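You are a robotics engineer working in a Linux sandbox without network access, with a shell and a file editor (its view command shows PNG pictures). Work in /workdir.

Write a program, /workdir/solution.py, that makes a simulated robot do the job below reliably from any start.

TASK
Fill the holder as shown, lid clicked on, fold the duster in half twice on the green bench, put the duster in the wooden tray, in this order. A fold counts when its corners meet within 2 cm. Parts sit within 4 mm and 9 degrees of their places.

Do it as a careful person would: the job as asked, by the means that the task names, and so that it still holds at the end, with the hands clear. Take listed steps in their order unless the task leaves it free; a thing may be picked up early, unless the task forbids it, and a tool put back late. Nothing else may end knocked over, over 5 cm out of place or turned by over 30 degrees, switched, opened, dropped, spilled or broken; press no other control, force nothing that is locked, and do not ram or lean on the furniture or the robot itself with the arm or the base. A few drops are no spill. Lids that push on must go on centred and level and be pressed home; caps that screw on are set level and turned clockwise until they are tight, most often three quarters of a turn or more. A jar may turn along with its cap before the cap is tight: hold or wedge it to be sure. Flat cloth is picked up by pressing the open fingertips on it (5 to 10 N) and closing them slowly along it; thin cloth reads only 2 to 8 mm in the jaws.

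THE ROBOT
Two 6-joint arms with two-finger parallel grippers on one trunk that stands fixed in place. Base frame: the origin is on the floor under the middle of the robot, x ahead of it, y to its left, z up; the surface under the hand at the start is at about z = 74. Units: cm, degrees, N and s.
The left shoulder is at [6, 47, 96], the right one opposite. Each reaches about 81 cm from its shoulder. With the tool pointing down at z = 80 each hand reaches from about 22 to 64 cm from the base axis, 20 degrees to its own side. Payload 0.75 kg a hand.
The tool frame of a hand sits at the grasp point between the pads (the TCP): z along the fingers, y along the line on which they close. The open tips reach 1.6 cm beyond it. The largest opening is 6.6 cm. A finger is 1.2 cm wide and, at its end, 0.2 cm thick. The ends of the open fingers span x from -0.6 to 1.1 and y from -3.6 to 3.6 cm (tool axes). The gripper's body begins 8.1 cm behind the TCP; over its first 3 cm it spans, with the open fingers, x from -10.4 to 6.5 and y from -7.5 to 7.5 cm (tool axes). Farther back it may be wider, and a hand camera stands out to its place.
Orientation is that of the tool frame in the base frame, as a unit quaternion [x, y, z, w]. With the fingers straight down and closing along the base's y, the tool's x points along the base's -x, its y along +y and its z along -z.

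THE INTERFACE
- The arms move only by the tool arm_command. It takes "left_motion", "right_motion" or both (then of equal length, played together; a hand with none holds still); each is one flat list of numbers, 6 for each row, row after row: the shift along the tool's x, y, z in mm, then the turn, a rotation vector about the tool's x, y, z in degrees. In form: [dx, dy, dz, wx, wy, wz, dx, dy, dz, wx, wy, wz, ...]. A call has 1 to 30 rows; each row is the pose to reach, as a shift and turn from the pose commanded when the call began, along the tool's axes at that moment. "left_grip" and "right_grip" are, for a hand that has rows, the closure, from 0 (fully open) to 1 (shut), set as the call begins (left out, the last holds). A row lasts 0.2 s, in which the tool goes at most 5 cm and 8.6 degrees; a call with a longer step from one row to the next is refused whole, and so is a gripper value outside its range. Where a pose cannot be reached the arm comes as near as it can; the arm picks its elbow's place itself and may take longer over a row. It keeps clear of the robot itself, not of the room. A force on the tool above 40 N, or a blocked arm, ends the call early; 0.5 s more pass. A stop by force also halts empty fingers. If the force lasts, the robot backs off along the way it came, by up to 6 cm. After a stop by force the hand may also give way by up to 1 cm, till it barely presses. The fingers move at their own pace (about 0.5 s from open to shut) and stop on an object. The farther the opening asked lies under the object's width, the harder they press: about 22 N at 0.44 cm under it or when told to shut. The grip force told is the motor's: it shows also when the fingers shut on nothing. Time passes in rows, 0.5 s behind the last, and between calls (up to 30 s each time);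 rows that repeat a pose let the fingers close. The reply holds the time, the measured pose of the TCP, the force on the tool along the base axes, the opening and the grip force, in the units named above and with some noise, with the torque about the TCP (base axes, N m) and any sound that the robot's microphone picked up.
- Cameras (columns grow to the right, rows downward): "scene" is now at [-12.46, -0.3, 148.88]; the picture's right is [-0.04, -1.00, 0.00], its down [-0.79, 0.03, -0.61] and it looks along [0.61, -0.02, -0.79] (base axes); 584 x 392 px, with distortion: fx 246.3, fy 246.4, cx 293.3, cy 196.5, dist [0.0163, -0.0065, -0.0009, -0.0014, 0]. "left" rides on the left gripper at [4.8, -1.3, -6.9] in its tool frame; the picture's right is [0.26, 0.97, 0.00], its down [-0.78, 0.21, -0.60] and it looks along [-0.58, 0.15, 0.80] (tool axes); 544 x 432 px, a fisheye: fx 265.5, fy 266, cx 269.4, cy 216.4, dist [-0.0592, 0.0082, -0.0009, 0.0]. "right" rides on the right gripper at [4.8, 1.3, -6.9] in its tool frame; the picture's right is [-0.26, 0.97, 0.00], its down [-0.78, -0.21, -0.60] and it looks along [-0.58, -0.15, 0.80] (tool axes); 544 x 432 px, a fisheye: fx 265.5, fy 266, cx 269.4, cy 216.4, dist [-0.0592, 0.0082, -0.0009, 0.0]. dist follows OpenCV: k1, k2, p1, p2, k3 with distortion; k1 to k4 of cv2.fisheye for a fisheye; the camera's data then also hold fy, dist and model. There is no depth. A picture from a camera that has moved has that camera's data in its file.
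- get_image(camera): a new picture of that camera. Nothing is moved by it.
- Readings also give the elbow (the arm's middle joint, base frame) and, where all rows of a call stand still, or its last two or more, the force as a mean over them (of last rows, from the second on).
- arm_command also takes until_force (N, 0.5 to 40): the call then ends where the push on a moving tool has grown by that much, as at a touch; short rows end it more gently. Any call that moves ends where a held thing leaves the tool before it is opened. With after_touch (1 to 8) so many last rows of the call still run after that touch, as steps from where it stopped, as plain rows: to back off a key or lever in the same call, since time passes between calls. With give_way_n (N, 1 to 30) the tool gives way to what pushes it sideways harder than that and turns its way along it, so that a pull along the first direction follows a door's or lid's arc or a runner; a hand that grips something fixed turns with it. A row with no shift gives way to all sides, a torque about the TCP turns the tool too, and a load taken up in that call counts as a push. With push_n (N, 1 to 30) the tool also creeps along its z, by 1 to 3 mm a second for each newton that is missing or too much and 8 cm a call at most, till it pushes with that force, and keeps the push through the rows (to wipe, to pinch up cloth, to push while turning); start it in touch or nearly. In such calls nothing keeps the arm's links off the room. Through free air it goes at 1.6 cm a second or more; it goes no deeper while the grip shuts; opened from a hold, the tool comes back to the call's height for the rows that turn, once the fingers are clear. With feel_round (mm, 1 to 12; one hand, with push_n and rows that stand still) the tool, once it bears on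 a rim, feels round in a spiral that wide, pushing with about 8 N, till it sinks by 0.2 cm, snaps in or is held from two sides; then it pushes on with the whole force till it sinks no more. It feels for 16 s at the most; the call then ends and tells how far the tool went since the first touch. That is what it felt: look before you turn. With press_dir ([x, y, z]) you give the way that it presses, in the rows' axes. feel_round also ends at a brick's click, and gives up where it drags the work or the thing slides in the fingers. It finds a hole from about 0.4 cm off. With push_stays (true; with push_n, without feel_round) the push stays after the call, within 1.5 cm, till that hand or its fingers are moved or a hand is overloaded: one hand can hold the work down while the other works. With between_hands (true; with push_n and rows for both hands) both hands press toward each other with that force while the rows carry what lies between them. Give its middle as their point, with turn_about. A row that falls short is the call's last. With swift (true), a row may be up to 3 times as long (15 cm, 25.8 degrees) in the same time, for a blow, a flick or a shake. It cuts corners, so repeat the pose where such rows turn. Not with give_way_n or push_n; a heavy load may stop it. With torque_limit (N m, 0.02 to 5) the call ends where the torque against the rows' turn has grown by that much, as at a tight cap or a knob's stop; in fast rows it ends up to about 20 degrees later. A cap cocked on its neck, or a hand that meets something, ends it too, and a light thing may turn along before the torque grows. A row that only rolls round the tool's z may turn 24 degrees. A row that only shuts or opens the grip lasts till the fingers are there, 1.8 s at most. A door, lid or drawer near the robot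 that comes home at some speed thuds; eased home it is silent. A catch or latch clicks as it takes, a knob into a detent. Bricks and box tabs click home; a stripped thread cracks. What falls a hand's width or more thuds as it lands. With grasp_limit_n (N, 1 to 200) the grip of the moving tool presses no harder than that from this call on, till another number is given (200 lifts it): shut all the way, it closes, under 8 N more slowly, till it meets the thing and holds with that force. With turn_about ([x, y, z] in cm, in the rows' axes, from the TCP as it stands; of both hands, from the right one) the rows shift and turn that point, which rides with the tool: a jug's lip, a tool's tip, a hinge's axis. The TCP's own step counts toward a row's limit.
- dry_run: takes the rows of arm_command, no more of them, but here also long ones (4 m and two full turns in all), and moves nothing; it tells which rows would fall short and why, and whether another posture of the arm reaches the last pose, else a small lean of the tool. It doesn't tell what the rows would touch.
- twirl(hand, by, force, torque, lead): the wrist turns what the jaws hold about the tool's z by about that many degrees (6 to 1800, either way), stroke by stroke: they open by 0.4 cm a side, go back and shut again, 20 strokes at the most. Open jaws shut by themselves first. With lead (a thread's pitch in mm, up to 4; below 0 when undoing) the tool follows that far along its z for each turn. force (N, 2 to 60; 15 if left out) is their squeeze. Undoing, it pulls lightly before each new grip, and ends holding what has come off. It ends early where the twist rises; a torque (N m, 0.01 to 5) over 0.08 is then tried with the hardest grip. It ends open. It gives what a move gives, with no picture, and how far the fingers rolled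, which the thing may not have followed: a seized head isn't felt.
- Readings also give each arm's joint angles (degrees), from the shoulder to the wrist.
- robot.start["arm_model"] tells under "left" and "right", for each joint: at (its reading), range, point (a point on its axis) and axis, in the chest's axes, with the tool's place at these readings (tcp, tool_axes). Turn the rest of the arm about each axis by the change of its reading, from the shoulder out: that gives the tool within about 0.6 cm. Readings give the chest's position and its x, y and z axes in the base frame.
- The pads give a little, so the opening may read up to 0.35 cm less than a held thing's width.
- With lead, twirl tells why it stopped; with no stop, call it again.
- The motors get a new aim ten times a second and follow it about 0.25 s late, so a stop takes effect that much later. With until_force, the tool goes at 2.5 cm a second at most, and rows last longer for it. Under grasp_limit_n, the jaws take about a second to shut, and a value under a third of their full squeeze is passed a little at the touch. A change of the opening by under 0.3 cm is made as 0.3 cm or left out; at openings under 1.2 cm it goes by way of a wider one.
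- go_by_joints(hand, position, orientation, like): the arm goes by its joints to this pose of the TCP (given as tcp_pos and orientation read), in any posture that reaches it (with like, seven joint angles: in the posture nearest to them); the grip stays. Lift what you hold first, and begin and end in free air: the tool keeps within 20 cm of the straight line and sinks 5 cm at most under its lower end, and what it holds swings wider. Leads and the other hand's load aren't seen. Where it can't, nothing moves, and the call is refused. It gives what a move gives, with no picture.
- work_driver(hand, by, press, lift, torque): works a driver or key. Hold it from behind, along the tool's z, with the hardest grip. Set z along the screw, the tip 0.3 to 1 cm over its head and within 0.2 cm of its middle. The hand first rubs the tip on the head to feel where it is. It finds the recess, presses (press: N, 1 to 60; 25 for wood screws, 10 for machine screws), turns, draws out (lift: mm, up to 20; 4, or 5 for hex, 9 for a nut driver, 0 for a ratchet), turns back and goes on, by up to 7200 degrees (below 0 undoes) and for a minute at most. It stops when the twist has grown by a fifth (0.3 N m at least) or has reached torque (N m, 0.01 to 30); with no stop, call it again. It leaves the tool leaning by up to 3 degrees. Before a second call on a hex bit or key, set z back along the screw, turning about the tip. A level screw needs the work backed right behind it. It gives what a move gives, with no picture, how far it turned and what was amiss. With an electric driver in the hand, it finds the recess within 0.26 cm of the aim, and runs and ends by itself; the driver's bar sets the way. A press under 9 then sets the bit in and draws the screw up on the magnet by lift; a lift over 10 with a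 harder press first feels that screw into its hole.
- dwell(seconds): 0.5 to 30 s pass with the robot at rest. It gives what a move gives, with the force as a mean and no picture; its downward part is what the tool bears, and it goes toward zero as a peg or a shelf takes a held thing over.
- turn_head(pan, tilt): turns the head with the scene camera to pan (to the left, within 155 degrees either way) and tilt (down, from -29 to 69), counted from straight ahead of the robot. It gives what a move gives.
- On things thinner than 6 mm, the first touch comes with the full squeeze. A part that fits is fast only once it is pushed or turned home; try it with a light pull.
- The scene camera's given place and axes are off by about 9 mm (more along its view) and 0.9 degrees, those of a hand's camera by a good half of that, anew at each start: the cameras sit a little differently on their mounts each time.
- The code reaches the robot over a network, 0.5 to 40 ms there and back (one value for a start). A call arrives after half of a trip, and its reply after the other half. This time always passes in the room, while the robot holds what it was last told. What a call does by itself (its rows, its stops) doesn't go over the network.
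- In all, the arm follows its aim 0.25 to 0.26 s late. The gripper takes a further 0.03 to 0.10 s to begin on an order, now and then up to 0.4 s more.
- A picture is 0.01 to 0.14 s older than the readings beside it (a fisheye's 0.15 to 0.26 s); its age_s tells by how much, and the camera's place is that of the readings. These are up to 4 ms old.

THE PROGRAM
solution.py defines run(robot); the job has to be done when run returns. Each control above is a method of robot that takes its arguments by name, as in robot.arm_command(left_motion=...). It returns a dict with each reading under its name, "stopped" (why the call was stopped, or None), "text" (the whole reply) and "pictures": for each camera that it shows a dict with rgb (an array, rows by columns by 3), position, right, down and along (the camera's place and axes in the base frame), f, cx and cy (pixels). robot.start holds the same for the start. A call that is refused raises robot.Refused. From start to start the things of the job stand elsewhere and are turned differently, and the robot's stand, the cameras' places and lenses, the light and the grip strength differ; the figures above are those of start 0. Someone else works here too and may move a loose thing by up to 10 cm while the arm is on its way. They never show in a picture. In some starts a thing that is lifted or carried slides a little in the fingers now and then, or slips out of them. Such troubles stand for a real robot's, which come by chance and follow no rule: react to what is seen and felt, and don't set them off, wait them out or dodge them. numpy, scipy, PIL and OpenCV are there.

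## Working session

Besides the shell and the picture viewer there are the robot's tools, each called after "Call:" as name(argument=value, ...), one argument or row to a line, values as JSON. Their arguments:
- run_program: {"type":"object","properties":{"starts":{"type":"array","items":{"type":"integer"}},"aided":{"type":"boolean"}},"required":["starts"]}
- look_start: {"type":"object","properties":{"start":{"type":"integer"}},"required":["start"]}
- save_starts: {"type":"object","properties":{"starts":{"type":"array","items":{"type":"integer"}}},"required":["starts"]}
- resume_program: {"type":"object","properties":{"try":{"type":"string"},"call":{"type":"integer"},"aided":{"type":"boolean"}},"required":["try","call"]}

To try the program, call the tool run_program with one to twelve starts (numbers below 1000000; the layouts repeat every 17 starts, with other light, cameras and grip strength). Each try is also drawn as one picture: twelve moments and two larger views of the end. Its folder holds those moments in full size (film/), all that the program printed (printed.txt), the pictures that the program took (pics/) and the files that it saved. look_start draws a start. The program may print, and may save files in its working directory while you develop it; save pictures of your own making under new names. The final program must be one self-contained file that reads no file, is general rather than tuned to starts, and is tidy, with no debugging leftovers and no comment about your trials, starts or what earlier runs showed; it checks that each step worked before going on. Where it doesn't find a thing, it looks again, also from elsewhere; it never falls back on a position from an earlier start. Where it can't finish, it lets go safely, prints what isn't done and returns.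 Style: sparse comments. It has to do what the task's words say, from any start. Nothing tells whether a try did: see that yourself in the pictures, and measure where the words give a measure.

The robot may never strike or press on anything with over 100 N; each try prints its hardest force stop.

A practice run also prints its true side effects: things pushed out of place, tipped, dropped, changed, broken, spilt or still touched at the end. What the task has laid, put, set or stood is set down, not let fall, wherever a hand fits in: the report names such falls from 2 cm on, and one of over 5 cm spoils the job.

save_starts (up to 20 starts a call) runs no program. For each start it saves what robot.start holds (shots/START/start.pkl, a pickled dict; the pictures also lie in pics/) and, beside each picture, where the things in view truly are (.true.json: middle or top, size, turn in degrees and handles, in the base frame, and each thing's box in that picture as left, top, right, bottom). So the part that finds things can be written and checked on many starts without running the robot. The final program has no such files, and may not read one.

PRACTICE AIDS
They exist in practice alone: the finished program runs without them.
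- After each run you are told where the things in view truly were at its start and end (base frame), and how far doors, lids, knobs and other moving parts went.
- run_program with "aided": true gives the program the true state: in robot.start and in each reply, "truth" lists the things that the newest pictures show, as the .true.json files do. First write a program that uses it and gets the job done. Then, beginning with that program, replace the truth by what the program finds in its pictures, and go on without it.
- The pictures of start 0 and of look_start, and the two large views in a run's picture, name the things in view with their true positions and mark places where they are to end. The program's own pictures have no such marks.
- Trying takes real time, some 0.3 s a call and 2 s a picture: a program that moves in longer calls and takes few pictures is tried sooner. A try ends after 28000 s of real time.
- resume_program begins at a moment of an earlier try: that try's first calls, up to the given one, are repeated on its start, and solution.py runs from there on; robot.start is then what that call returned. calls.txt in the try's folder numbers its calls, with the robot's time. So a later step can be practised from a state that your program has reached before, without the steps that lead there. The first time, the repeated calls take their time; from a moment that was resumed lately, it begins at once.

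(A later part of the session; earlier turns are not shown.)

```bash
cd /workdir; cat src/fill.py
```

```text
# ---------------------------------------------------------------- filling the holder

FLOOR = 1.0
LID_SEAT = 3.2
CONTACT = np.array([0.3, 0.0, TIP - 0.4])
# The opening that a grip on each part reads, and how high above its foot it can be gripped, best first.
GRIPS = {"tin": (5.1, [3.1, 1.4]), "lid": (5.6, [0.8]), "bottle": (3.5, [4.8, 3.0, 1.2]), "brush": (2.15, [7.3, 3.6]),
         "pale stick": (1.5, [5.4, 3.1, 0.8]), "dark stick": (1.5, [5.4, 3.1, 0.8])}
LEANS = [0] + [sign * angle for angle in (12, 22, 30, 38, 45, 52, 60) for sign in (1, -1)]
ROLLS = [sign * angle for angle in (90, 70, 110, 55, 125, 40, 140) for sign in (1, -1)]
OVERVIEW = [(-8, 0, 26, 0, -20), (-10, 12, 22, -20, -10), (-20, 0, 20, 0, 0), (-10, -12, 22, 20, -10)]


def opening(part, releasing=False):
    return min(OPEN, GRIPS[part.name][0] + (0.7 if releasing and part.symmetry else 1.8))


def grasp(part, pose, grip):
    """The tool's pose for a grip, given in the part's frame, on the part at pose."""
    return (pose @ grip).shifted(max(0.0, 1.05 - part.radius) * is_lying(pose) * UP)


def backed_off(part, tool, share=1.0):
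    """The tool drawn back from its grip till it is clear of the part."""
    return tool.shifted(-share * (part.height - GRIPS[part.name][1][0] + 2.5) * tool.R[:, 2])


def holding(part, pose, rise):
    """The tool pose that holds the part at rise above pose."""
    return pose.shifted(rise * UP) @ part.held.inverse()


class Filler:
    def __init__(self, cell):
        self.cell, self.rig, self.arm = cell, cell.rig, cell.rig.left
        self.tin, self.lid = cell.parts[:2]
        self.loose = list(cell.parts)
        self.views, self.placed, self.carrying = [], None, False

    def seat(self, part, holder, entering=False):
        """The part's place; a stick enters tipped a little, which keeps the fingers off the brush."""
        if part is self.lid:
            return holder @ self.cell.holder.pose.inverse() @ self.tin.pose.shifted(LID_SEAT * UP)
        x, y, _ = Holder.sockets[part.name]
        return holder @ Pose([x, y, FLOOR], turn([3.0 if entering and part.symmetry else 0, 0, 0]))

    # ------------------------------------------------------------ planning

    def best_grip(self, part, pose, width, level, lean, liked):
        """The room left and the tool in the part's frame, for the best grip at pose with this level and lean."""
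        points, choices = hand_points(width), [(-9, -9, None)]
        beneath = self.tin if part is self.lid and self.tin not in self.loose and pose.p[2] > BENCH + 3 else None
        for axes in (downward(yaw, lean) for yaw in range(0, 360, 90 if part.symmetry else 10)):
            grip = Pose(level * UP - axes @ CONTACT, axes)
            tool = grasp(part, pose, grip)
            clear = backed_off(part, tool)
            if abs(tool.R[2, 1]) > (0.25 if part.symmetry else 0.09) or tool.R[2, 2] > -0.3:
                continue
            if all(self.arm.posture(step, easy=True) is not None for step in (tool, tool.shifted(4 * UP), clear.at_height(HEADROOM))):
                way = [tool, tool.shifted(3.5 * UP)] + line(tool, clear, 1.3) + line(clear, clear.at_height(HEADROOM), 2.0)
                room = min(self.cell.clearance(way, points, part, beneath), 4 * (tool(points)[:, 2].min() - BENCH) + 0.3)
                choices.append((min(room, 1.2) - abs(wrap(heading(tool.R[:, 1]) - 90 - liked)) / 300, room, grip))
        return max(choices, key=lambda choice: choice[0])[1:]

    def plan(self, part, start, goal):
        """The grip and the part's spin at the goal, leaning no more than need be."""
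        levels = GRIPS[part.name][1]
        best, choice = 0.1, None
        for lean, level in itertools.product(ROLLS, levels) if is_lying(goal) else itertools.product(LEANS, levels[:1]):
            room, taking = self.best_grip(part, start, opening(part), level, lean, 40)
            if room > best:
                spare, leaving = self.best_grip(part, goal, opening(part, True), level, lean, heading(self.cell.holder.pose.R[:, 1]))
                if min(room, spare + 0.4) > best:
                    best, choice = min(room, spare + 0.4), (taking, Pose(R=leaving.R @ taking.R.T))
                    print("  plan", level, lean, spare, room, heading(-(start.R @ taking.R)[:, 0]), heading(-leaving.R[:, 0]))
            if best > 0.55:
                break
        return choice

    def free_spots(self, part):
        """Places on the bare bench, well inside the arm's reach, the roomiest first."""
        spots = lattice((26, 60), self.cell.holder.pose.p[1] + np.array([-20, 25]), [BENCH], 2.0)
        spots = spots[np.abs(np.linalg.norm((spots - self.arm.shoulder)[:, :2], axis=1) - 43) < 9]
        around = spots[:, None] + 5 * ring(12)[0]
        green = np.max([sample(view.likeness("green"), view.project(around)) for view in self.views], 0).mean(1)
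        room = np.min([body.depth_outside(body.pose.inverse()(spots + UP)) for body in self.cell.bodies(part)], 0)
        merit = np.minimum(room, 14) - 30 * (1 - green)
        for _ in range(3):
            if merit.max() > 3:
                spot = spots[merit.argmax()]
                merit[np.linalg.norm(spots - spot, axis=1) < 8] = 0
                yield spot

    def staging(self, part, seat):
        """A pose on the bench that the part can be brought to, and seated from, and the plan to bring it there."""
        spots = list(self.free_spots(part))
        goals = [Pose(spot) for spot in spots]
        if is_lying(part.pose):
            goals += [lying(part, spot, heading(self.arm.shoulder - spot) + yaw) for yaw in (0, 45, -45, 90, -90) for spot in spots]
        for goal in goals:
            plan = self.plan(part, part.pose, goal)
            if plan and (any(self.plan(part, goal, Pose(spot)) for spot in spots) if is_lying(goal) else self.plan(part, goal, seat)):
                return goal, plan
        raise Setback(f"there is no room for the hand at the {part.name}")

    # ------------------------------------------------------------ seeing

    def find_parts(self, views):
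        self.views, self.placed = views, None
        for part in self.loose:
            part.pose = None
        for part in self.loose:
            if part is self.loose[0] and self.sits(part, views):
                self.placed = part
            if part.pose is None:
                self.cell.locate(part, views)

    def overview(self):
        return [self.cell.vantage(self.arm, self.cell.holder.pose.p + row[:3], *row[3:]) for row in OVERVIEW]

    def holder_in(self, view):
        """Where the holder is as this view has it."""
        cell, known = self.cell, self.cell.holder.pose
        fit = Fit(cell.holder, [view], known, [0.3] * 6, (6, 4, 2.5, 2), cell.bodies(cell.holder, cell.leaflet),
                  known.inverse()(view.pose.p))
        return fit.pose if fit.support > 0.5 else known

    def measure(self, part):
        """Takes a picture, and from it how the part lies in the fingers if that has changed."""
        view = self.cell.look(self.arm)
        known, grip = view.tool @ part.held, part.held.inverse()(CONTACT)
        support = Fit(part, [view], known, [1e-3] * 6, (2,)).support
        if support < 0.75 * part.support:
            spread = [0.3] * 3 + [5] * 3
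            fit = best_fit(Fit(part, [view], known, spread, reaches, pivot=grip) for reaches in ((8, 5, 3, 2, 2), (4, 3, 2, 2)))
            print("    refit", support, fit.support, fit.expected)
            if fit.support > max(support + 0.15, 0.5) or part.support > 1:
                part.held, part.support = view.tool.inverse() @ fit.pose, fit.support
        part.pose = view.tool @ part.held
        print("  measure %.2f" % support, "held", part.held.p, (part.pose.R[:2, 2] * 57.3), DEV(self, part))
        return view

    def sits(self, part, views):
        """Whether the views show the part in its place; where they show it at its socket, that is taken as its pose."""
        cell = self.cell
        seat = self.seat(part, self.holder_in(views[0]) if len(views) == 1 else cell.holder.pose)
        spread = [0.3, 0.3, 0.5, 3, 3, 4 if part.symmetry else 0.01]
        others = cell.bodies(part, cell.leaflet)
        fit = best_fit(Fit(part, views, seat, spread, reaches, others) for reaches in ((8, 5, 3, 2, 2), (3, 2, 2)))
        score = appearance(part, fit.pose.R, fit.pose.p[None], views, [other for other in others if other in cell.parts[2:]])[0][0]
        miss = fit.pose.p - seat.p
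        print("  seated", part.name, fit.support, score, miss, fit.pose.R[:2, 2] * 57.3, DEV(self, part))
        if fit.support < 0.55 or score < -0.3:
            return False
        home = np.abs(miss).max() < 0.6 and fit.pose.R[2, 2] > 0.99
        part.pose = self.seat(part, cell.holder.pose).shifted(np.clip(miss, -0.12, 0.12) * (1, 1, 0)) if home else fit.pose
        return home

    # ------------------------------------------------------------ handling

    def check_hold(self, part, reply=None):
        part.last_seen = (self.arm.pose @ part.held).p
        if abs(self.arm.width - GRIPS[part.name][0]) > 0.35 or reply and reply["stopped"]:
            raise Setback(f"the {part.name} is not held as it should be")

    def let_go(self, part):
        arm, self.carrying = self.arm, False
        self.rig.grip(arm, max(opening(part, True), min(arm.width + 0.7, OPEN)))
        for goal in (backed_off(part, arm.pose), arm.pose.shifted(6 * UP + 2 * unit(arm.shoulder - arm.pose.p))):
            if arm.posture(goal, arm.q) is not None:
                return self.rig.go(arm, goal, step=1.5)

    def pick(self, part, grip, wary):
        cell, arm, rig = self.cell, self.arm, self.rig
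        rig.grip(arm, opening(part))
        cell.travel(arm, backed_off(part, grasp(part, part.pose, grip)).at_height(HEADROOM))
        for share in (0.85, 0.0, 0.0):
            view = cell.look(arm)
            others = [other for other in self.loose if other is not part and other.pose]
            part.pose = cell.refine(part, [view], part.pose)[1]
            if part.pose is None or wary and cell.missing(others, view):
                raise Setback("the parts no longer stand where they stood")
            goal = backed_off(part, grasp(part, part.pose, grip), share)
            if rig.go(arm, goal, within=0.15, step=1.5, until_force=12)["stopped"]:
                raise Setback(f"the hand met something on its way to the {part.name}")
        rig.grip(arm, 0, grasp_limit_n=20)
        part.held, part.support = arm.pose.inverse() @ part.pose, np.inf
        print("  width", arm.width, "held", part.held.p)
        self.check_hold(part)
        self.carrying, rig.heard = True, ""
        self.check_hold(part, rig.go(arm, arm.pose.shifted(1.5 * UP), step=1.0))
        self.measure(part)

    def lower(self, part, pose):
        """Lowers the part toward pose till it touches, and tells how far above it that is."""
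        # The lid is only laid on here; it is pressed home with the fingertips.
        rise = 0.2 if part is self.lid and pose.p[2] > BENCH + 3 else -0.4
        self.rig.go(self.arm, holding(part, pose, rise), step=0.15, until_force=6)
        self.check_hold(part)
        return (self.arm.pose @ part.held).p[2] - pose.p[2]

    def set_down(self, part, pose):
        self.check_hold(part, self.cell.travel(self.arm, holding(part, pose, 2.0), part, 0))
        self.measure(part)
        self.check_hold(part, self.rig.go(self.arm, holding(part, pose, 1.0), within=0.2))
        self.lower(part, pose)
        self.let_go(part)

    def free_hand(self, part):
        """Sets down what the hand still holds, on the bare bench if there is a way to it, and draws back."""
        arm = self.arm
        if self.carrying and arm.width > 0.5:
            held = arm.pose @ part.held
            for spot in self.free_spots(part):
                with suppress(Setback):
                    return self.set_down(part, held.shifted(spot - held.p + (held.p[2] - held(part.solid())[:, 2].min()) * UP))
            with suppress(NoWay):
                self.rig.go(arm, arm.pose.at_height(BENCH + TIP), step=0.5, until_force=6)
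        self.let_go(part)

    def insert(self, part, spin):
        cell, arm, rig = self.cell, self.arm, self.rig
        depth = self.tin.height - LID_SEAT if part is self.lid else Holder.height - FLOOR

        def see_seat():
            return self.seat(part, self.holder_in(self.measure(part)), True) @ spin

        self.check_hold(part, cell.travel(arm, holding(part, self.seat(part, cell.holder.pose, True) @ spin, depth + 2.0), part, 0))
        for attempt in range(4):
            seat = see_seat()
            for tries in range(8):
                self.check_hold(part, rig.go(arm, holding(part, seat, depth + 0.45)))
                seat = see_seat()
                miss = part.pose.p - seat.p
                print("    off", miss)
                if np.hypot(*miss[:2]) < 0.1 + 0.015 * tries and miss[2] < depth + 0.75:
                    break
            if self.lower(part, seat) > 0.45:
                rig.push(arm, 6, 5, feel_round=4)
                print("  felt", (arm.pose @ part.held).p - seat.p, arm.force)
            if see_seat().p[2] + 0.45 > part.pose.p[2]:
                return self.let_go(part)
            rig.go(arm, arm.pose.shifted(1.2 * UP))
        raise Setback(f"the {part.name} does not go in")

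    def press_lid(self):
        """Presses on the lid's middle with the shut fingers till it clicks."""
        arm, rig = self.arm, self.rig
        grip = (self.plan(self.lid, self.lid.pose, self.lid.pose) or [None])[0] if arm.pose.p[2] > HEADROOM else None
        R = self.lid.pose.R @ grip.R if grip else arm.pose.R
        touch = Pose(self.lid.pose.p + self.lid.height * UP - R @ (CONTACT[0], 0, TIP), R)
        if grip:
            self.cell.travel(arm, touch.shifted(3.0 * UP))
        rig.grip(arm, 0)
        rig.go(arm, touch.shifted(1.2 * UP), within=0.2)
        rig.go(arm, touch.shifted(-0.6 * UP), step=0.15, until_force=6)
        for force in (14, 22, 30):
            rig.push(arm, force, 10)
            print("  pushed", force, arm.force, arm.pose.p - touch.p, DEV(self, self.lid))
            if "snap" in rig.heard:
                break
        rig.go(arm, touch.shifted(3.0 * UP), step=1.0)
        if "snap" not in rig.heard:
            raise Setback("the lid has not clicked on")

    def bring(self, part, wary):
        if part.pose is None:
            raise Setback(f"the {part.name} is not to be seen")
        seat = self.seat(part, self.cell.holder.pose, True)
        plan = None if is_lying(part.pose) else self.plan(part, part.pose, seat)
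        if not plan:
            goal, (grip, spin) = self.staging(part, seat)
            print("  staging", goal.p, goal.R[:, 2])
            self.pick(part, grip, wary)
            self.set_down(part, goal @ spin)
            raise Setback(f"the {part.name} has to be taken anew")
        self.pick(part, plan[0], wary)
        self.insert(part, plan[1])
        if not self.sits(part, [self.cell.look(self.arm)]):
            raise Setback(f"the {part.name} is not in its place")

    def install(self, part):
        for setbacks in range(9):
            print(part.name, "#", self.cell.robot.n)
            try:
                # A lid that lies on the tin but won't click is laid on anew at every other try.
                if self.placed is not part or part is self.lid and setbacks and not setbacks % 2:
                    self.bring(part, not setbacks)
                return self.press_lid() if part is self.lid else None
            except Setback as setback:
                print("  SETBACK", setback, "#", self.cell.robot.n, self.arm.width)
                self.free_hand(part)
                if setbacks == 8:
                    raise
                self.rig.grip(self.arm, OPEN)
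                part.pose = None
                self.find_parts(self.overview())

    def strays(self, views):
        """The parts that have left their sockets again."""
        for part in self.cell.parts[1:]:
            seat = part.pose
            if not self.sits(part, views):
                self.cell.locate(part, views)
                if part.pose and (is_lying(part.pose) or part.pose.p[2] < BENCH + 0.5):
                    yield part
                else:
                    part.pose = seat

    def fill(self, views):
        for _ in range(2):
            self.find_parts(views)
            while self.loose:
                self.install(self.loose[0])
                self.loose.pop(0)
            views = self.overview()
            self.loose = list(self.strays(views))
            if not self.loose:
                return
        raise Trouble(f"the {self.loose[0].name} does not stay in its place")
```

```bash
cd /workdir; cat src/cell.py src/survey.py
```

```text
# ---------------------------------------------------------------- the bench and what stands on it

HEADROOM = 89.5


def lattice(xs, ys, zs, spacing=1.1):
    axes = [np.linspace(low, high, 1 + int(np.ceil((high - low) / spacing))) for low, high in (xs, ys)]
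    return np.array(np.meshgrid(*axes, zs)).reshape(3, -1).T


def hand_points(width):
    """Points over the gripper, its camera and the wrist, in the tool frame."""
    levels = [row[2] for row in FINGER][::-1]
    xs, ys = (np.array([row[i] for row in FINGER])[::-1] for i in (0, 1))
    finger = np.array([[x, y + width / 2, z] for z in np.arange(TIP, -6.6, -0.68)
                       for x in np.linspace(*(np.interp(z, levels, column) for column in xs.T), 4)
                       for y in (np.interp(z, levels, column) for column in ys.T)])
    rail, lens = lattice((-1.8, 1.9), (-7.7, 7.7), [-7.1, -9.9]), lattice((4, 6.5), (-3, 3), [-6.6])
    bracket, box = lattice((-3.6, -2.5), (-2.6, 2.6), [-8.1]), lattice((-10.8, -5), (-2.7, 2.7), [-9.3])
    return np.vstack([finger, finger * (1, -1, 1), rail, lens, bracket, box, lattice((-11.5, 4), (-3, 3), [-12, -18], 3)])


def off_trunk(points):
    return np.maximum(points[:, 0] - 18, points[:, 2] - 83.5).min()


def lying(part, spot, yaw):
    """The part on its side over spot, its top toward yaw."""
    R = turn([0, 0, yaw]) @ turn([0, 90, 0])
    return Pose(spot + part.radius * UP - part.height / 2 * R[:, 2], R)


def is_lying(pose):
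    return pose.R[2, 2] < 0.7


class Cell:
    """What the robot knows of the bench, and the moves that keep clear of it."""

    def __init__(self, robot):
        self.robot = robot
        self.rig = Rig(robot)
        self.holder, self.tray, self.leaflet = Holder(), Tray(), Leaflet()
        self.parts = make_parts()
        self.seated = []
        self.survey = None

    def bodies(self, *without):
        return [body for body in (self.holder, self.tray, self.leaflet, *self.parts)
                if body.pose is not None and body not in without]

    def clutter(self):
        return self.bodies(self.holder, self.tray, self.leaflet)

    def look(self, arm=None):
        camera = arm.side if arm else "scene"
        view = View(self.robot.get_image(camera=camera)["pictures"][camera], arm)
        if self.survey and not arm:
            view.pose = self.survey.head_pose(view)
        return view

    def clearance(self, poses, points, *without):
        spots = np.concatenate([pose(points) for pose in poses])
        gaps = [body.depth_outside(body.pose.inverse()(spots)).min() for body in self.bodies(*without)]
        return min([off_trunk(spots)] + gaps)

    def leg(self, arm, q, goal, points, load, floor):
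        """A joint path from q up, across and down, at the lowest height over floor that clears everything."""
        start = arm.forward(q + arm.offsets)
        for height in np.arange(max(floor, min(start.p[2], goal.p[2])), 108, 1.0):
            up, over = (pose.at_height(max(height, pose.p[2])) for pose in (start, goal))
            first, last = arm.posture(up, q) if height > start.p[2] else q, arm.posture(over)
            if first is None or last is None:
                continue
            poses = [arm.forward(first + (last - first) * s + arm.offsets) for s in np.linspace(0, 1, 33)]
            far, spin = 32 * np.max([a.gap(b) for a, b in zip(poses, poses[1:])], 0)
            n = int(np.ceil(max(far / 3.5, spin / 6.5, np.abs(last - first).max() / 6, 1)))
            low = min(pose(points)[:, 2].min() for pose in poses)
            if low > max(BENCH + 1.2, floor - 3.5) and self.clearance(poses, points, load) > 1.3:
                rise = arm.joint_path(line(start, up), q) if height > start.p[2] + 0.3 else []
                fall = arm.joint_path(line(over, goal), last) if height > goal.p[2] + 0.3 else []
                return rise + [first + (last - first) * i / n for i in range(n + 1)] + fall

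    def route(self, arm, goal, load, floor):
        """The direct way to goal, else one by a place nearer to the shoulder, where the arm can rise higher."""
        points = hand_points(arm.width)
        if load:
            points = np.r_[points, load.held(load.solid())]
        path = self.leg(arm, arm.q, goal, points, load, floor)
        for end, yaw in [(end, yaw) for yaw in (0, 35, -35, 70, -70) for end in (goal, arm.pose)]:
            if path:
                return path
            via = end.shifted(11 * turn([0, 0, yaw]) @ unit((arm.shoulder - end.p) * (1, 1, 0)))
            if arm.posture(via) is not None and self.clearance(line(via.at_height(100), via, 1.5), points, load) > 1.3:
                first = self.leg(arm, arm.q, via, points, load, floor)
                second = first and self.leg(arm, first[-1], goal, points, load, floor)
                path = second and first + second
        raise NoWay(f"the {arm.side} hand has no clear way to {goal.p.round(1)}")

    def travel(self, arm, goal, load=None, floor=HEADROOM, **options):
        return self.rig.play({arm: self.route(arm, goal, load, floor)}, **options)

    def vantage(self, arm, spot, yaw=0.0, lean=0.0):
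        """Moves to the nearest free pose to the one given, and takes a picture there."""
        back = unit((arm.shoulder - spot) * (1, 1, 0))
        for retreat in (0, 2, -2, 4, -4, 6, -6, 9, -9, 12, 16, 20):
            pose = Pose(spot + retreat * back, downward(yaw, lean))
            if arm.spans([pose], 1.5) and arm.posture(pose) is not None and self.clearance([pose], hand_points(OPEN)) > 2.5:
                with suppress(NoWay):
                    self.travel(arm, pose)
                    break
        return self.look(arm)

    def park(self, *arms):
        for arm in arms:
            self.travel(arm, Pose([30, 1.1 * arm.shoulder[1], 102], downward()))

    # ------------------------------------------------------------ first looks

    def find_fixture(self, body, view, xs, ys, yaws):
        others = self.bodies(body)
        score, pose = search(body, [view], xs, ys, [turn([0, 0, yaw]) for yaw in yaws], others=others)
        pose = search_near(body, [view], pose, 1.5, 0.5, range(-6, 7, 2), others)[1]
        fits = [Fit(body, [view], pose, [2, 2, 1.5, 1, 1, 5], reaches) for reaches in ((8, 6, 4, 3, 2, 1.5), (4, 3, 2, 1.5))]
        fit = max(fits, key=lambda fit: fit.support)
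        print(body.name, round(score, 2), round(fit.support, 2), fit.pose.p)
        if score > 0.1 and fit.support > 0.5:
            body.pose = standing(*view.on_plane(fit.pose.p, BENCH)[:2], heading(fit.pose.R[:, 0]))

    def review_tray(self, view):
        """Looks for the tray anew if the view doesn't show it where it stood."""
        tray, offsets = self.tray, np.arange(-12, 13, 1.5)
        support = Fit(tray, [view], tray.pose, [0.4] * 6, (3, 2, 1.5)).support
        print("  tray", support)
        if support < 0.45:
            self.find_fixture(tray, view, tray.pose.p[0] + offsets, tray.pose.p[1] + offsets, range(-45, 45, 9))

    def take_stock(self):
        rig = self.rig
        unsure = [arm for arm in rig.arms if not find_eye(View(self.robot.start["pictures"][arm.side], arm))]
        self.park(*rig.arms)
        for arm in unsure:
            find_eye(self.look(arm))
        self.survey = Survey(rig.arms)
        for pan, tilt in ((0, 48), (15, 42), (-15, 55)):
            rig.call("turn_head", pan=pan, tilt=tilt)
            view = self.look()
            if self.holder.pose is None:
                self.find_fixture(self.holder, view, np.arange(30, 76), np.arange(-5, 66), range(-40, 41, 10))
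            if self.tray.pose is None:
                self.find_fixture(self.tray, view, np.arange(28, 76, 1.5), np.arange(-72, 10, 1.5), range(-45, 45, 9))
            if self.leaflet.pose is None:
                self.find_fixture(self.leaflet, view, np.arange(45, 105, 1.5), np.arange(-10, 70, 2), range(-36, 37, 6))
            for landmark in self.bodies(self.leaflet):
                self.survey.sight(view, landmark)
            if self.holder.pose and self.tray.pose:
                return view
        raise Trouble("the holder or the tray is not to be seen")

    def calibrate(self, arm, own, other):
        """Learns the arm's errors from looks at its own landmark and at the other arm's."""
        views, seen = [], 0
        for landmark, stations in (own, other):
            for x, y, z, yaw, lean in stations:
                views.append(self.vantage(arm, landmark.pose.p + (x, y, z), yaw, lean))
                if self.survey.sight(views[-1], landmark, rough=seen < 3):
                    seen += 1
                    self.survey.solve()
            if seen < 3:
                raise Trouble(f"the {arm.side} hand's camera can't make out the {landmark.name}")
        print(arm.side, seen, arm.offsets, self.survey.sizes.round(1))
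        for view in views:
            view.refresh()
        return views

    # ------------------------------------------------------------ loose parts

    def refine(self, part, views, guess, settled=True):
        """How well the views bear out the part near guess, and its pose there (None if they don't)."""
        others = self.bodies(part, self.leaflet)
        fallen = is_lying(guess)
        spread = [0.5, 0.5, 0.2, 0.4, 0.4, 4 if fallen or part.symmetry else 0.01]
        if fallen and not settled:
            spread[2:5] = 0.6, 6, 6
        yaws = (-8, -4, 0, 4, 8) if fallen and not settled else (0,)
        score, pose = search_near(part, views, guess, 0.6, 0.15, yaws, [o for o in others if o in self.parts])
        yaws = range(-45, 45, 15) if part.symmetry and not (fallen or settled) else (0,)
        starts = [guess] + [spun(part, pose, yaw) for yaw in yaws]
        fit = best_fit(Fit(part, views, start, spread, (5, 3, 2, 2), others, part.height / 2 * UP) for start in starts)
        print("  refine", part.name, score, fit.support, fit.expected, fit.pose.p, fit.pose.R[:, 2] if fallen else heading(fit.pose.R[:, 0]))
        return score + fit.support, fit.pose if score > 0 and fit.support > 0.4 and score + fit.support > 0.8 else None

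    def locate(self, part, views):
        """Looks for the part on the bench and on the holder, standing or else lying."""
        part.pose, holder = None, self.holder
        x, y, _ = holder.pose.p
        spots = lattice((max(20, x - 40), x + 20), (y - 38, y + 34), [BENCH], 0.7)
        spots[holder.depth_outside(holder.pose.inverse()(spots + UP)) < 0, 2] += holder.height
        others = self.bodies(holder, self.leaflet)
        for other in others:
            spots = spots[other.depth_outside(other.pose.inverse()(spots + 0.6 * UP)) > 0.6 * part.radius]
        scores = appearance(part, np.eye(3), spots, views)[0]
        found = [(0, None)]
        for _ in range(3):
            if max(merit for merit, _ in found) < 1.25:
                spot = spots[scores.argmax()]
                scores[np.linalg.norm(spots - spot, axis=1) < 4] = -1
                found.append(self.refine(part, views, Pose(spot), False))
        if max(merit for merit, _ in found) < 1.25 and part.height > part.radius:
            green = np.mean([sample(view.likeness("green"), view.project(spots + part.radius * UP)) for view in views], 0)
            guesses = []
            for pose in (lying(part, 0, yaw) for yaw in range(0, 360, 12)):
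                feet = spots[green < 0.6] + pose.p
                scores = appearance(part, pose.R, feet, views, others)[0]
                guesses.append((-scores.max(), Pose(feet[scores.argmax()], pose.R)))
            found += [self.refine(part, views, guess, False) for _, guess in sorted(guesses, key=lambda pair: pair[0])[:3]]
        pose = max(found, key=lambda pair: pair[0] * bool(pair[1]))[1]
        if pose and part.symmetry and is_lying(pose) and part.last_seen is not None:
            # A stick's ends look alike; its foot is the one nearer to where it stood.
            pose = min(pose, spun(part, pose, 180), key=lambda p: np.linalg.norm(p.p - part.last_seen))
        if pose:
            part.pose, part.last_seen = pose, pose.p

    def missing(self, parts, view):
        """Those of the parts that ought to show in the view, but don't."""
        gone = []
        for part in parts:
            others = [other for other in self.bodies(part) if other in self.parts]
            share = appearance(part, part.pose.R, part.pose.p[None], [view], others)[1][0]
            score = search_near(part, [view], part.pose, 0.6, 0.3, others=others)[0]
            print("    review", part.name, share, score) if share > 0.3 and score < 0.3 else None
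            if share > 0.4 and score < 0.0:
                gone.append(part)
        return gone


# ---------------------------------------------------------------- calibration

def find_eye(view):
    """Sets where the hand camera really sits, from the outline of the open fingers."""
    arm, fingers = view.arm, Fingers(view.width)
    tool = view.pose @ arm.mount.inverse()
    fits = [Fit(fingers, [view], tool.shifted(tool.R @ (x, y, z)), [0.6] * 3 + [0.3] * 3, (25, 15, 8, 4, 2, 2), pivot=arm.mount.p)
            for x in (-0.6, 0.6) for y in (-0.3, 0.3) for z in (-0.9, 0, 0.9)]
    best = max(fits, key=lambda fit: fit.support)
    best = Fit(fingers, [view], tool, [0.5] * 3 + [0.3] * 3, (2, 2), pivot=arm.mount.p, start=best.pose)
    if best.support > 0.6:
        arm.eye = best.pose.inverse() @ view.pose
    view.refresh()
    return best.support > 0.6


class Sighting:
    """A landmark's pose as one view shows it, with the weight that this deserves."""

    def __init__(self, view, body, fit):
        self.view, self.body = view, body
        self.axes = view.pose.R
        self.camera = fit.pose.inverse() @ view.pose
        self.seen = fit.pose
        play = np.square([0.12] * 3 + [0.15] * 3 if view.arm else [0.03] * 6)
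        self.whiten = np.linalg.cholesky(np.linalg.inv(np.linalg.inv(fit.information + 1e-3 * np.eye(6)) + np.diag(play))).T

    def misfit(self, camera, landmark):
        shown, told = self.seen @ self.camera, self.seen @ landmark.inverse() @ camera
        return self.whiten @ np.r_[told.p - shown.p, turn_of(told.R @ shown.R.T)]


class Survey:
    """Finds the joint offsets and camera errors that make all sightings of the landmarks agree."""

    def __init__(self, arms):
        self.arms = arms
        self.sightings = []
        self.eyes = {arm: arm.eye for arm in arms}
        self.x = np.zeros(12 * len(arms) + 6)
        self.spread = np.r_[np.tile([3, 1.5, 1.5, 4, 2, 4] + [0.1] * 3 + [0.2] * 3, len(arms)), [1.0] * 3 + [0.8] * 3]

    def head_pose(self, view, x=None):
        x = self.x if x is None else x
        return view.told @ Pose().nudged(x[-6:])

    def sight(self, view, body, others=(), rough=False):
        """Adds a sighting of a landmark; with rough, the view may be off by several degrees."""
        guesses = [body.pose]
        if rough:
            found = search_near(body, [view], body.pose, 6, 1.0, range(-12, 13, 4), others)[1]
            guesses = [search_near(body, [view], found, 1, 0.33, (-2, 0, 2), others)[1]]
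        spread = [1.5] * 3 + [4.0] * 3 if view.arm else [1.0] * 6
        fits = [Fit(body, [view], guess, spread, reaches, others, guess.inverse()(view.pose.p))
                for guess in guesses for reaches in ((12, 8, 6, 4, 2.5, 2), (5, 4, 3, 2.5, 2))]
        fit = max(fits, key=lambda fit: fit.support)
        if fit.support < 0.55 or fit.expected < 60:
            return None
        self.sightings.append(Sighting(view, body, fit))
        return fit

    def solve(self):
        bodies = list({sighting.body.name: sighting.body for sighting in self.sightings}.values())
        count = len(self.x)

        def unpack(x):
            hands = {arm: (x[12 * i:12 * i + 6], self.eyes[arm].nudged(x[12 * i + 6:12 * i + 12]))
                     for i, arm in enumerate(self.arms)}
            return hands, {body: standing(*row) for body, row in zip(bodies, x[count:].reshape(-1, 3))}

        def misfits(x):
            hands, places = unpack(x)
            rows = [x[:count] / self.spread]
            for sighting in self.sightings:
                view = sighting.view
                if view.arm:
                    offsets, eye = hands[view.arm]
                    camera = view.arm.forward(view.q + offsets) @ eye
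                else:
                    camera = self.head_pose(view, x[:count])
                rows.append(sighting.misfit(camera, places[sighting.body]))
            return np.concatenate(rows)

        x = np.r_[self.x, np.ravel([[*body.pose.p[:2], heading(body.pose.R[:, 0])] for body in bodies])]
        for scale in (30, 8, 3, 3):
            now = misfits(x)
            J = np.array([(misfits(x + 1e-3 * e) - now) / 1e-3 for e in np.eye(len(x))]).T
            step = np.zeros(len(x))
            for _ in range(6):
                self.sizes = np.linalg.norm((now + J @ step)[count:].reshape(-1, 6), axis=1)
                weights = np.r_[np.ones(count), np.repeat(1 / (1 + (self.sizes / scale) ** 2), 6)]
                step = -np.linalg.solve(J.T @ (J * weights[:, None]), J.T @ (weights * now))
            x = x + step
        self.x = x[:count]
        hands, places = unpack(x)
        for arm in self.arms:
            arm.offsets, arm.eye = hands[arm]
        for body in bodies:
            body.pose = places[body]
```

```bash
cd /workdir; for s in 3 12; do echo "=== $s"; cut -c1-200 runs/126_start$s/debug.txt | grep -v "off \|plan " | tail -45; done
```

```text
=== 3
  SETBACK the brush is not to be seen # 112 6.6
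  seated brush 0.12 -0.66 [ 0.08 -0.04 -0.11] [ 1.89 -0.09] #123 true [ 2.2 29.3 -4.2] tilt 90
  refine brush 0.28 0.09 147 [47.33 68.59 74.01] 0.0
  refine brush 0.28 0.17 519 [28.03 68.54 73.81] -0.0
  refine brush 0.26 0.1 396 [37.8  68.43 73.97] -0.0
  refine brush 0.49 0.39 216 [37.79 68.01 75.25] [ 1.    0.   -0.02]
  refine brush 0.49 0.33 218 [37.6  68.09 75.15] [ 1.   -0.04  0.04]
  refine brush 0.43 0.35 408 [31.45 68.32 74.9 ] [-1.   -0.   -0.03]
  refine tin 0.83 0.74 287 [36.87 29.11 74.07] 0.0
  refine lid 0.85 0.67 359 [27.59 26.51 74.03] 0.0
  refine bottle 0.58 0.75 621 [27.04 48.74 74.09] 0.0
  refine dark stick 0.8 0.69 157 [39.8  57.92 74.22] 15.2
  refine pale stick 0.9 0.78 288 [30.59 33.7  74.  ] 1.7
brush # 123
  SETBACK the brush is not to be seen # 123 6.6
  seated brush 0.13 -0.72 [-0.03 -0.01 -0.16] [ 1.53 -1.24] #134 true [ 2.2 29.3 -4.2] tilt 90
  refine brush 0.31 0.08 249 [45.22 68.46 73.98] -0.0
  refine brush 0.28 0.11 308 [40.84 68.45 73.95] -0.0
  refine brush 0.27 0.13 542 [29.34 68.48 73.86] -0.0
  refine brush 0.5 0.39 208 [38.74 68.   75.21] [ 1.   -0.03  0.04]
  refine brush 0.5 0.39 208 [38.72 68.   75.21] [ 1.   -0.03  0.03]
  refine brush 0.44 0.33 401 [31.12 68.35 74.8 ] [-1.   -0.06  0.01]
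  refine tin 0.84 0.71 288 [36.85 29.09 74.03] 0.0
  refine lid 0.86 0.7 360 [27.64 26.44 73.94] -0.0
  refine bottle 0.58 0.78 619 [27.   48.77 73.93] 0.0
  refine dark stick 0.83 0.99 149 [39.81 57.96 74.21] -47.69
  refine pale stick 0.89 0.76 288 [30.58 33.72 73.99] 0.81
brush # 134
  SETBACK the brush is not to be seen # 134 6.6
  seated brush 0.1 -0.73 [-0.08  0.01 -0.15] [ 1.18 -0.18] #145 true [ 2.2 29.3 -4.2] tilt 90
  refine brush 0.28 0.09 172 [47.27 68.79 74.01] -0.0
  refine brush 0.27 0.11 528 [28.36 68.4  73.95] -0.0
  refine brush 0.27 0.1 381 [38.28 68.43 73.95] 0.0
  refine brush 0.49 0.36 210 [38.42 67.94 75.3 ] [ 1.    0.01 -0.02]
  refine brush 0.44 0.36 415 [32.87 68.08 75.13] [-1.    0.   -0.03]
  refine brush 0.48 0.34 223 [37.38 68.01 75.23] [ 1.   -0.03  0.03]
  refine tin 0.85 0.82 295 [36.8  29.11 74.02] 0.0
  refine lid 0.85 0.68 362 [27.61 26.52 74.14] 0.0
  refine bottle 0.58 0.77 613 [27.   48.74 74.13] -0.0
  refine dark stick 0.83 0.71 150 [39.81 57.9  74.19] 15.05
  refine pale stick 0.89 0.84 288 [30.58 33.68 74.04] 12.64
brush # 145
  SETBACK the brush is not to be seen # 145 6.6
TROUBLE the brush is not to be seen
time 485.07
=== 12
  refine dark stick 0.83 0.92 243 [43.73 37.05 74.88] [-0.96 -0.27 -0.01]
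  refine dark stick 0.83 0.92 243 [43.73 37.06 74.89] [-0.96 -0.28 -0.01]
  refine pale stick 0.85 0.93 288 [33.12 50.65 74.15] 11.75
tin # 127
  SETBACK the tin is not to be seen # 127 6.59
  seated tin 0.34 -1.16 [-0.11 -0.03 -1.28] [-1.6  -0.41] #138 true [ 2.8 15.8  0.5] tilt 90
  refine tin 0.06 0.16 24 [58.76 63.78 73.99] 0.0
  refine tin 0.08 0.2 24 [69.39 61.93 73.98] -0.0
  refine tin 0.04 0.04 11 [57.32 60.9  74.  ] -0.0
  refine tin 0.6 0.23 206 [32.67 22.68 76.13] [-0.13 -0.99  0.  ]
  refine tin 0.56 0.19 32 [69.06 59.75 76.82] [ 0.85  0.53 -0.  ]
  refine tin 0.56 0.12 25 [67.53 57.04 76.38] [0.67 0.74 0.01]
  refine lid 0.75 0.85 332 [32.11 19.31 74.25] 0.0
  refine bottle 0.58 0.86 584 [27.22 26.6  74.17] -0.0
  refine brush 0.77 0.91 214 [39.26 43.78 74.07] -0.0
  refine dark stick 0.5 0.36 100 [47.58 19.69 76.42] -14.76
  refine dark stick 0.43 0.25 214 [46.57 38.9  76.48] 0.18
  refine dark stick 0.37 0.21 245 [46.54 31.8  76.48] -0.28
  refine dark stick 0.83 0.97 243 [37.77 35.36 74.89] [ 0.96  0.27 -0.  ]
  refine dark stick 0.83 0.96 241 [43.74 37.05 74.86] [-0.96 -0.28  0.  ]
  refine dark stick 0.83 0.96 241 [43.74 37.05 74.86] [-0.96 -0.28  0.  ]
  refine pale stick 0.85 0.99 288 [33.13 50.61 74.2 ] 13.1
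tin # 138
  SETBACK the tin is not to be seen # 138 6.59
  seated tin 0.4 -1.12 [-0.15  0.    0.11] [-0.08  0.44] #149 true [ 2.8 15.8  0.5] tilt 90
  refine tin 0.13 0.26 27 [69.65 62.22 73.95] -0.0
  refine tin 0.06 0.04 23 [57.41 61.7  74.  ] 0.0
  refine tin 0.0 0.0 0 [20.  -7.5 74. ] 0.0
  refine tin 0.64 0.27 206 [32.72 22.68 76.23] [-0.14 -0.99  0.01]
  refine tin 0.58 0.26 35 [68.58 57.31 76.76] [ 0.72  0.69 -0.  ]
  refine tin 0.61 0.24 202 [33.19 22.72 76.4 ] [-0.35 -0.94  0.  ]
  refine lid 0.73 0.84 332 [32.1  19.37 74.39] 0.0
  refine bottle 0.56 0.84 585 [27.23 26.63 74.29] -0.0
  refine brush 0.75 0.82 208 [39.22 43.76 74.23] -0.0
  refine dark stick 0.5 0.29 101 [47.11 19.9  76.41] -1.27
  refine dark stick 0.42 0.23 216 [46.79 38.92 76.37] -14.4
  refine dark stick 0.38 0.17 277 [47.24 31.91 76.46] -0.09
  refine dark stick 0.79 0.98 242 [37.74 35.36 75.11] [ 0.96  0.27 -0.03]
  refine dark stick 0.8 0.97 241 [43.7  37.06 74.95] [-0.96 -0.27  0.03]
  refine dark stick 0.79 0.96 241 [43.69 37.07 74.99] [-0.96 -0.28  0.02]
  refine pale stick 0.86 0.98 288 [33.1  50.6  74.25] 13.39
tin # 149
  SETBACK the tin is not to be seen # 149 6.59
TROUBLE the tin is not to be seen
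time 509.18
```

```bash
cd /workdir; cat src/core.py; cat lib2.py; cat show.py; ls runs/126_start3/pics | tail -8; ls runs/126_start12/pics | tail -8
```

```text
"""Fills the polish holder, folds the duster twice and lays it in the tray (cm, degrees, N)."""
import itertools
from contextlib import suppress

import cv2
import numpy as np
from scipy.spatial import cKDTree
from scipy.spatial.transform import Rotation

BENCH = 74.0
AHEAD, LEFT, UP = np.eye(3)
OPEN = 6.6
TIP = 1.65


class Trouble(Exception):
    """A step that could not be done."""


class Setback(Trouble):
    """A step that went wrong and is worth another try."""


class NoWay(Setback):
    """A move that the arm can't make; nothing has been moved."""


# ---------------------------------------------------------------- geometry

def turn(vector):
    return cv2.Rodrigues(np.radians(np.asarray(vector, float)))[0]


def turn_of(matrix):
    return Rotation.from_matrix(matrix).as_rotvec(degrees=True)


def unit(v):
    v = np.asarray(v, float)
    return v / (np.linalg.norm(v, axis=-1, keepdims=True) + 1e-12)


def heading(v):
    return float(np.degrees(np.arctan2(v[1], v[0])))


def wrap(angle, period=360.0):
    return (angle + period / 2) % period - period / 2


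class Pose:
    def __init__(self, p=(0, 0, 0), R=None):
        self.p = np.array(p, float)
        self.R = np.eye(3) if R is None else np.array(R, float)

    def __matmul__(self, other):
        return Pose(self(other.p), self.R @ other.R)

    def __call__(self, points):
        return np.asarray(points, float) @ self.R.T + self.p

    def inverse(self):
        return Pose(-self.R.T @ self.p, self.R.T)

    def shifted(self, shift):
        return Pose(self.p + shift, self.R)

    def at_height(self, z):
        return Pose([self.p[0], self.p[1], z], self.R)

    def nudged(self, x):
        return Pose(self.p + x[:3], turn(x[3:6]) @ self.R)

    def toward(self, other, share):
        spin = turn_of(other.R @ self.R.T)
        return Pose(self.p + share * (other.p - self.p), turn(share * spin) @ self.R)

    def gap(self, other):
        return np.linalg.norm(other.p - self.p), np.linalg.norm(turn_of(other.R @ self.R.T))


def standing(x, y, yaw=0.0, z=BENCH):
    return Pose([x, y, z], turn([0, 0, yaw]))


def downward(yaw=0.0, lean=0.0):
    """Tool axes with the fingers down, the camera facing yaw and the tips swung that way by lean."""
    return turn([0, 0, yaw]) @ turn([0, -lean, 0]) @ np.diag([-1.0, 1.0, -1.0])


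def line(a, b, step=3.0):
    far, spin = a.gap(b)
    n = int(max(1, np.ceil(far / step), np.ceil(spin / 5.5)))
    return [a.toward(b, (i + 1) / n) for i in range(n)]


# ---------------------------------------------------------------- arms

JOINTS = [0, 1, 3, 4, 5, 6]
DEAD_BAND = np.array([0.27, 0.63, 0.38, 0.04, 0.04, 0.28])
SAG = np.array([0.0, -0.27, 0.0, 0.0, 0.0, 0.0])


class Arm:
    """Kinematics of one arm, with the joint and camera offsets that calibration finds."""

    def __init__(self, start, side):
        model = start["arm_model"][side]
        chest = Pose(start["chest position"], np.array(start["chest axes"]).T)
        self.side = side
        self.zero = np.array(model["at"])[JOINTS]
        self.limits = np.array(model["range"])[JOINTS]
        self.points = chest(np.array(model["point"])[JOINTS])
        self.axes = unit(np.array(model["axis"])[JOINTS] @ chest.R.T)
        tool_axes = Rotation.from_matrix(np.array(model["tool_axes"]).T).as_matrix()
        self.tool = chest @ Pose(model["tcp"], tool_axes)
        self.shoulder = self.points[1]
        self.wrist = self.tool.inverse()(self.points[4])
        self.span = np.linalg.norm(np.diff(self.points[[1, 2, 4]], axis=0), axis=1).sum()
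        self.offsets = np.zeros(6)
        self.lag = np.zeros(6)
        self.read(start)
        self.mount = self.forward(self.q).inverse() @ camera_pose(start["pictures"][side])
        self.eye = self.mount

    def read(self, reply):
        side = self.side
        told = Pose(reply[side + "_tcp_pos"], Rotation.from_quat(reply[side + "_orientation"]).as_matrix())
        self.q = self.solve(told, np.array(reply[side + "_joint angles"])[JOINTS])[0]
        self.width = reply[side + "_width"]
        self.force = np.array(reply.get(side + "_mean force", reply[side + "_wrist_force"]))

    def chain(self, q):
        frame, axes, points = Pose(), [], []
        for axis, point, angle in zip(self.axes, self.points, q - self.zero):
            axes.append(frame.R @ axis)
            points.append(frame(point))
            R = turn(axis * angle)
            frame = frame @ Pose(point - R @ point, R)
        return frame @ self.tool, np.array(axes), np.array(points)

    def forward(self, q):
        return self.chain(q)[0]

    def solve(self, goal, q):
        q = np.array(q, float)
        for _ in range(40):
            pose, axes, points = self.chain(q)
            J = np.c_[np.cross(axes, pose.p - points), 10 * axes].T
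            error = np.r_[goal.p - pose.p, 10 * np.radians(turn_of(goal.R @ pose.R.T))]
            if np.abs(error).max() < 2e-3:
                return q, True
            step = np.degrees(np.linalg.solve(J.T @ J + 0.02 * np.eye(6), J.T @ error))
            q += step * min(1.0, 20.0 / np.abs(step).max())
        return q, False

    @property
    def pose(self):
        return self.forward(self.q + self.offsets)

    def posture(self, pose, seed=None, easy=False):
        """Joint readings that put the tool at pose, or None; easy leaves room for corrections."""
        if not self.spans([pose], 0.0):
            return None
        if seed is None:
            waist = heading(pose.p - self.shoulder) - heading(self.tool.p - self.shoulder)
            seed = np.array([self.zero[0] + waist * self.axes[0][2], 25, 85, 0, 70, 0.0])
            seed[5] = wrap(turn_of(self.forward(seed).R.T @ pose.R)[2] * (self.axes[5] @ self.tool.R[:, 2]))
        q, found = self.solve(pose, seed + self.offsets)
        q = q - self.offsets
        spare = np.array([8, 4, 8, 12, 12, 12]) if easy else 1.5
        inside = (q > self.limits[:, 0] + spare).all() and (q < self.limits[:, 1] - spare).all()
        return q if found and inside and q[2] > (26 if easy else 9) and q[4] > (18 if easy else 8) else None

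    def spans(self, poses, spare=0.75):
        return all(np.linalg.norm(pose(self.wrist) - self.shoulder) < self.span - spare for pose in poses)

    def keeps_to(self, poses):
        """Whether the arm can go through the poses without changing its posture."""
        q = None
        for pose in poses:
            q = self.posture(pose, q)
            if q is None or np.abs(q - self.limits.mean(1))[-1] > np.ptp(self.limits[-1]) / 2 - 10:
                return False
        return True

    def joint_path(self, poses, q=None):
        path, q = [], self.q if q is None else q
        for pose in poses:
            q = self.posture(pose, q)
            if q is None:
                raise NoWay(f"the {self.side} hand can't reach {pose.p.round(1)}")
            path.append(q)
        return path

    def rows(self, path, settle):
        """Rows that lead each joint by its dead band, so that the tool itself follows the path."""
        last, lead, aims = self.q, np.zeros(6), []
        for q in path:
            lead = np.where(np.abs(q - last) > 0.02, np.sign(q - last) * DEAD_BAND, lead)
            aims.append(q + lead)
            last = q
        if settle:
            aims += [aims[-1], aims[-1], last]
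        return self.aiming(aims)

    def aiming(self, aims):
        base = self.forward(self.q + self.lag + SAG).inverse()
        steps = [base @ self.forward(aim + SAG) for aim in aims]
        self.aim = aims[-1]
        return [float(v) for s in steps for v in np.r_[10 * s.p, turn_of(s.R)]]


def camera_pose(picture):
    axes = np.array([picture["right"], picture["down"], picture["along"]]).T
    return Pose(picture["position"], Rotation.from_matrix(axes).as_matrix())


class Rig:
    def __init__(self, robot):
        self.robot = robot
        self.left, self.right = Arm(robot.start, "left"), Arm(robot.start, "right")
        self.arms = (self.left, self.right)
        self.heard = ""

    def call(self, control, **arguments):
        try:
            reply = getattr(self.robot, control)(**arguments)
        except self.robot.Refused as refusal:
            raise Trouble(f"{control} was refused: {refusal}")
        for arm in self.arms:
            arm.read(reply)
        self.heard += str(reply.get("heard") or "")
        return reply

    def play(self, paths, settle=True, pressing=False, **options):
        """Runs joint paths of equal length; pressing keeps what the arms fell short as their lag."""
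        count = len(next(iter(paths.values())))
        for first in range(0, count, 26):
            final = first + 26 >= count
            motions = {arm.side + "_motion": arm.rows(path[first:first + 26], settle and final)
                       for arm, path in paths.items()}
            before = {arm: arm.q for arm in paths}
            reply = self.call("arm_command", **motions, **options)
            for arm, path in paths.items():
                if reply["stopped"]:
                    arm.lag = np.clip(arm.q - before[arm], -DEAD_BAND, DEAD_BAND)
                elif pressing or not (settle and final):
                    arm.lag = arm.aim - arm.q
                else:
                    arm.lag = np.clip(0.4 * (arm.aim - arm.q), -0.2, 0.2)
            if reply["stopped"]:
                break
        return reply

    def aim(self, arm, aims):
        """Gives the motors these angles as they are, to press with."""
        reply = self.call("arm_command", **{arm.side + "_motion": arm.aiming(aims)})
        arm.lag = np.zeros(6) if reply["stopped"] else arm.aim - arm.q
        return reply

    def follow(self, arm, poses, step=3.0, **options):
        path, last = [], arm.pose
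        for pose in poses:
            path += line(last, pose, step)
            last = pose
        return self.play({arm: arm.joint_path(path)}, **options)

    def together(self, goals, step=1.5, **options):
        """Moves the hands through their lists of poses in step with each other."""
        paths = {arm: [arm.pose] for arm in goals}
        for poses in zip(*goals.values()):
            n = max(len(line(path[-1], pose, step)) for path, pose in zip(paths.values(), poses))
            for path, pose in zip(paths.values(), poses):
                path += [path[-1].toward(pose, (i + 1) / n) for i in range(n)]
        return self.play({arm: arm.joint_path(path[1:]) for arm, path in paths.items()}, **options)

    def go(self, arm, *poses, within=None, **options):
        before = arm.force
        reply = self.follow(arm, poses, **options)
        for _ in range(4 if within else 0):
            far, spin = arm.pose.gap(poses[-1])
            if reply["stopped"] or far + spin / 8 < within or np.linalg.norm(arm.force - before) > 8:
                break
            reply = self.follow(arm, poses[-1:])
        return reply

    def grip(self, arms, width, **options):
        for arm in [arms] if isinstance(arms, Arm) else arms:
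            options.update({arm.side + "_motion": [0.0] * 6, arm.side + "_grip": float(np.clip(1 - width / OPEN, 0, 1))})
        return self.call("arm_command", **options)

    def push(self, arm, force, rows, **options):
        """Bears straight down with that force while the rows stand still."""
        down = [float(v) for v in -UP @ arm.pose.R]
        reply = self.call("arm_command", **{arm.side + "_motion": [0.0] * 6 * rows}, push_n=force, press_dir=down, **options)
        arm.lag = np.zeros(6)
        return reply
import os
os.environ['MODS']='core vision survey cell fill cloth fold'
exec(open('/workdir/lib.py').read())
def SNAP(*a): pass
def DESC(h): return ''
def cell_of(d):
    R=Replay(d); S=pickle.load(open(d+'/log.pkl','rb'))['state']
    if S is None: S=pickle.load(open(d+'/filled.pkl','rb'))
    now=R.start; R.start=S['start']; cell=Cell(R); R.start=now
    cell.survey=Survey(cell.rig.arms); cell.survey.x=S['x']
    for a,(o,e,lag) in zip(cell.rig.arms,S['arms']): a.offsets,a.eye,a.lag=o,Pose(*e),lag
    for b,p in zip((cell.holder,cell.tray,cell.leaflet,*cell.parts),S['bodies']): b.pose=p and Pose(*p)
    return cell
def looks(cell):
    """call numbers of left/right picture pairs taken before a pinch"""
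    L=cell.robot.log
    cam=lambda i: L[i][1].get('camera') if i<len(L) else None
    return [i+1 for i in range(len(L)) if cam(i)=='left' and cam(i+1)=='right' and L[i-1][1].get('grasp_limit_n') is None]
import sys,pickle,cv2,numpy as np
# show.py rundir cols scale n1 n2 ...  (call numbers of get_image; ranges a-b; optional camera filter cam=left)
d=sys.argv[1];cols=int(sys.argv[2]);sc=float(sys.argv[3]);L=pickle.load(open(d+'/log.pkl','rb'))['log']
ns=[];cam=None
for a in sys.argv[4:]:
    if a.startswith('cam='): cam=a[4:].split(',')
    elif '-' in a: x,y=a.split('-');ns+=range(int(x),min(int(y),len(L))+1)
    else: ns.append(int(a))
o=[]
for n in ns:
    for c,p in L[n-1][2].get('pictures',{}).items():
        if cam and c not in cam: continue
        im=p['rgb'][:,:,::-1]
        if c=='scene': im=cv2.resize(im[80:296,130:402],None,fx=2,fy=2,interpolation=2)
        im=cv2.resize(im,None,fx=sc,fy=sc,interpolation=3 if sc<1 else 2);cv2.putText(im,f'{n} {c}',(3,14),0,.5,(255,255,0),1);o.append(im)
while len(o)%cols:o.append(o[0]*0)
cv2.imwrite('pics/a.png',np.vstack([np.hstack(o[i:i+cols]) for i in range(0,len(o),cols)]))
167_left.json
167_left.png
169_left.json
169_left.png
171_left.json
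171_left.png
173_left.json
173_left.png
172_left.json
172_left.png
174_left.json
174_left.png
176_left.json
176_left.png
178_left.json
178_left.png
```

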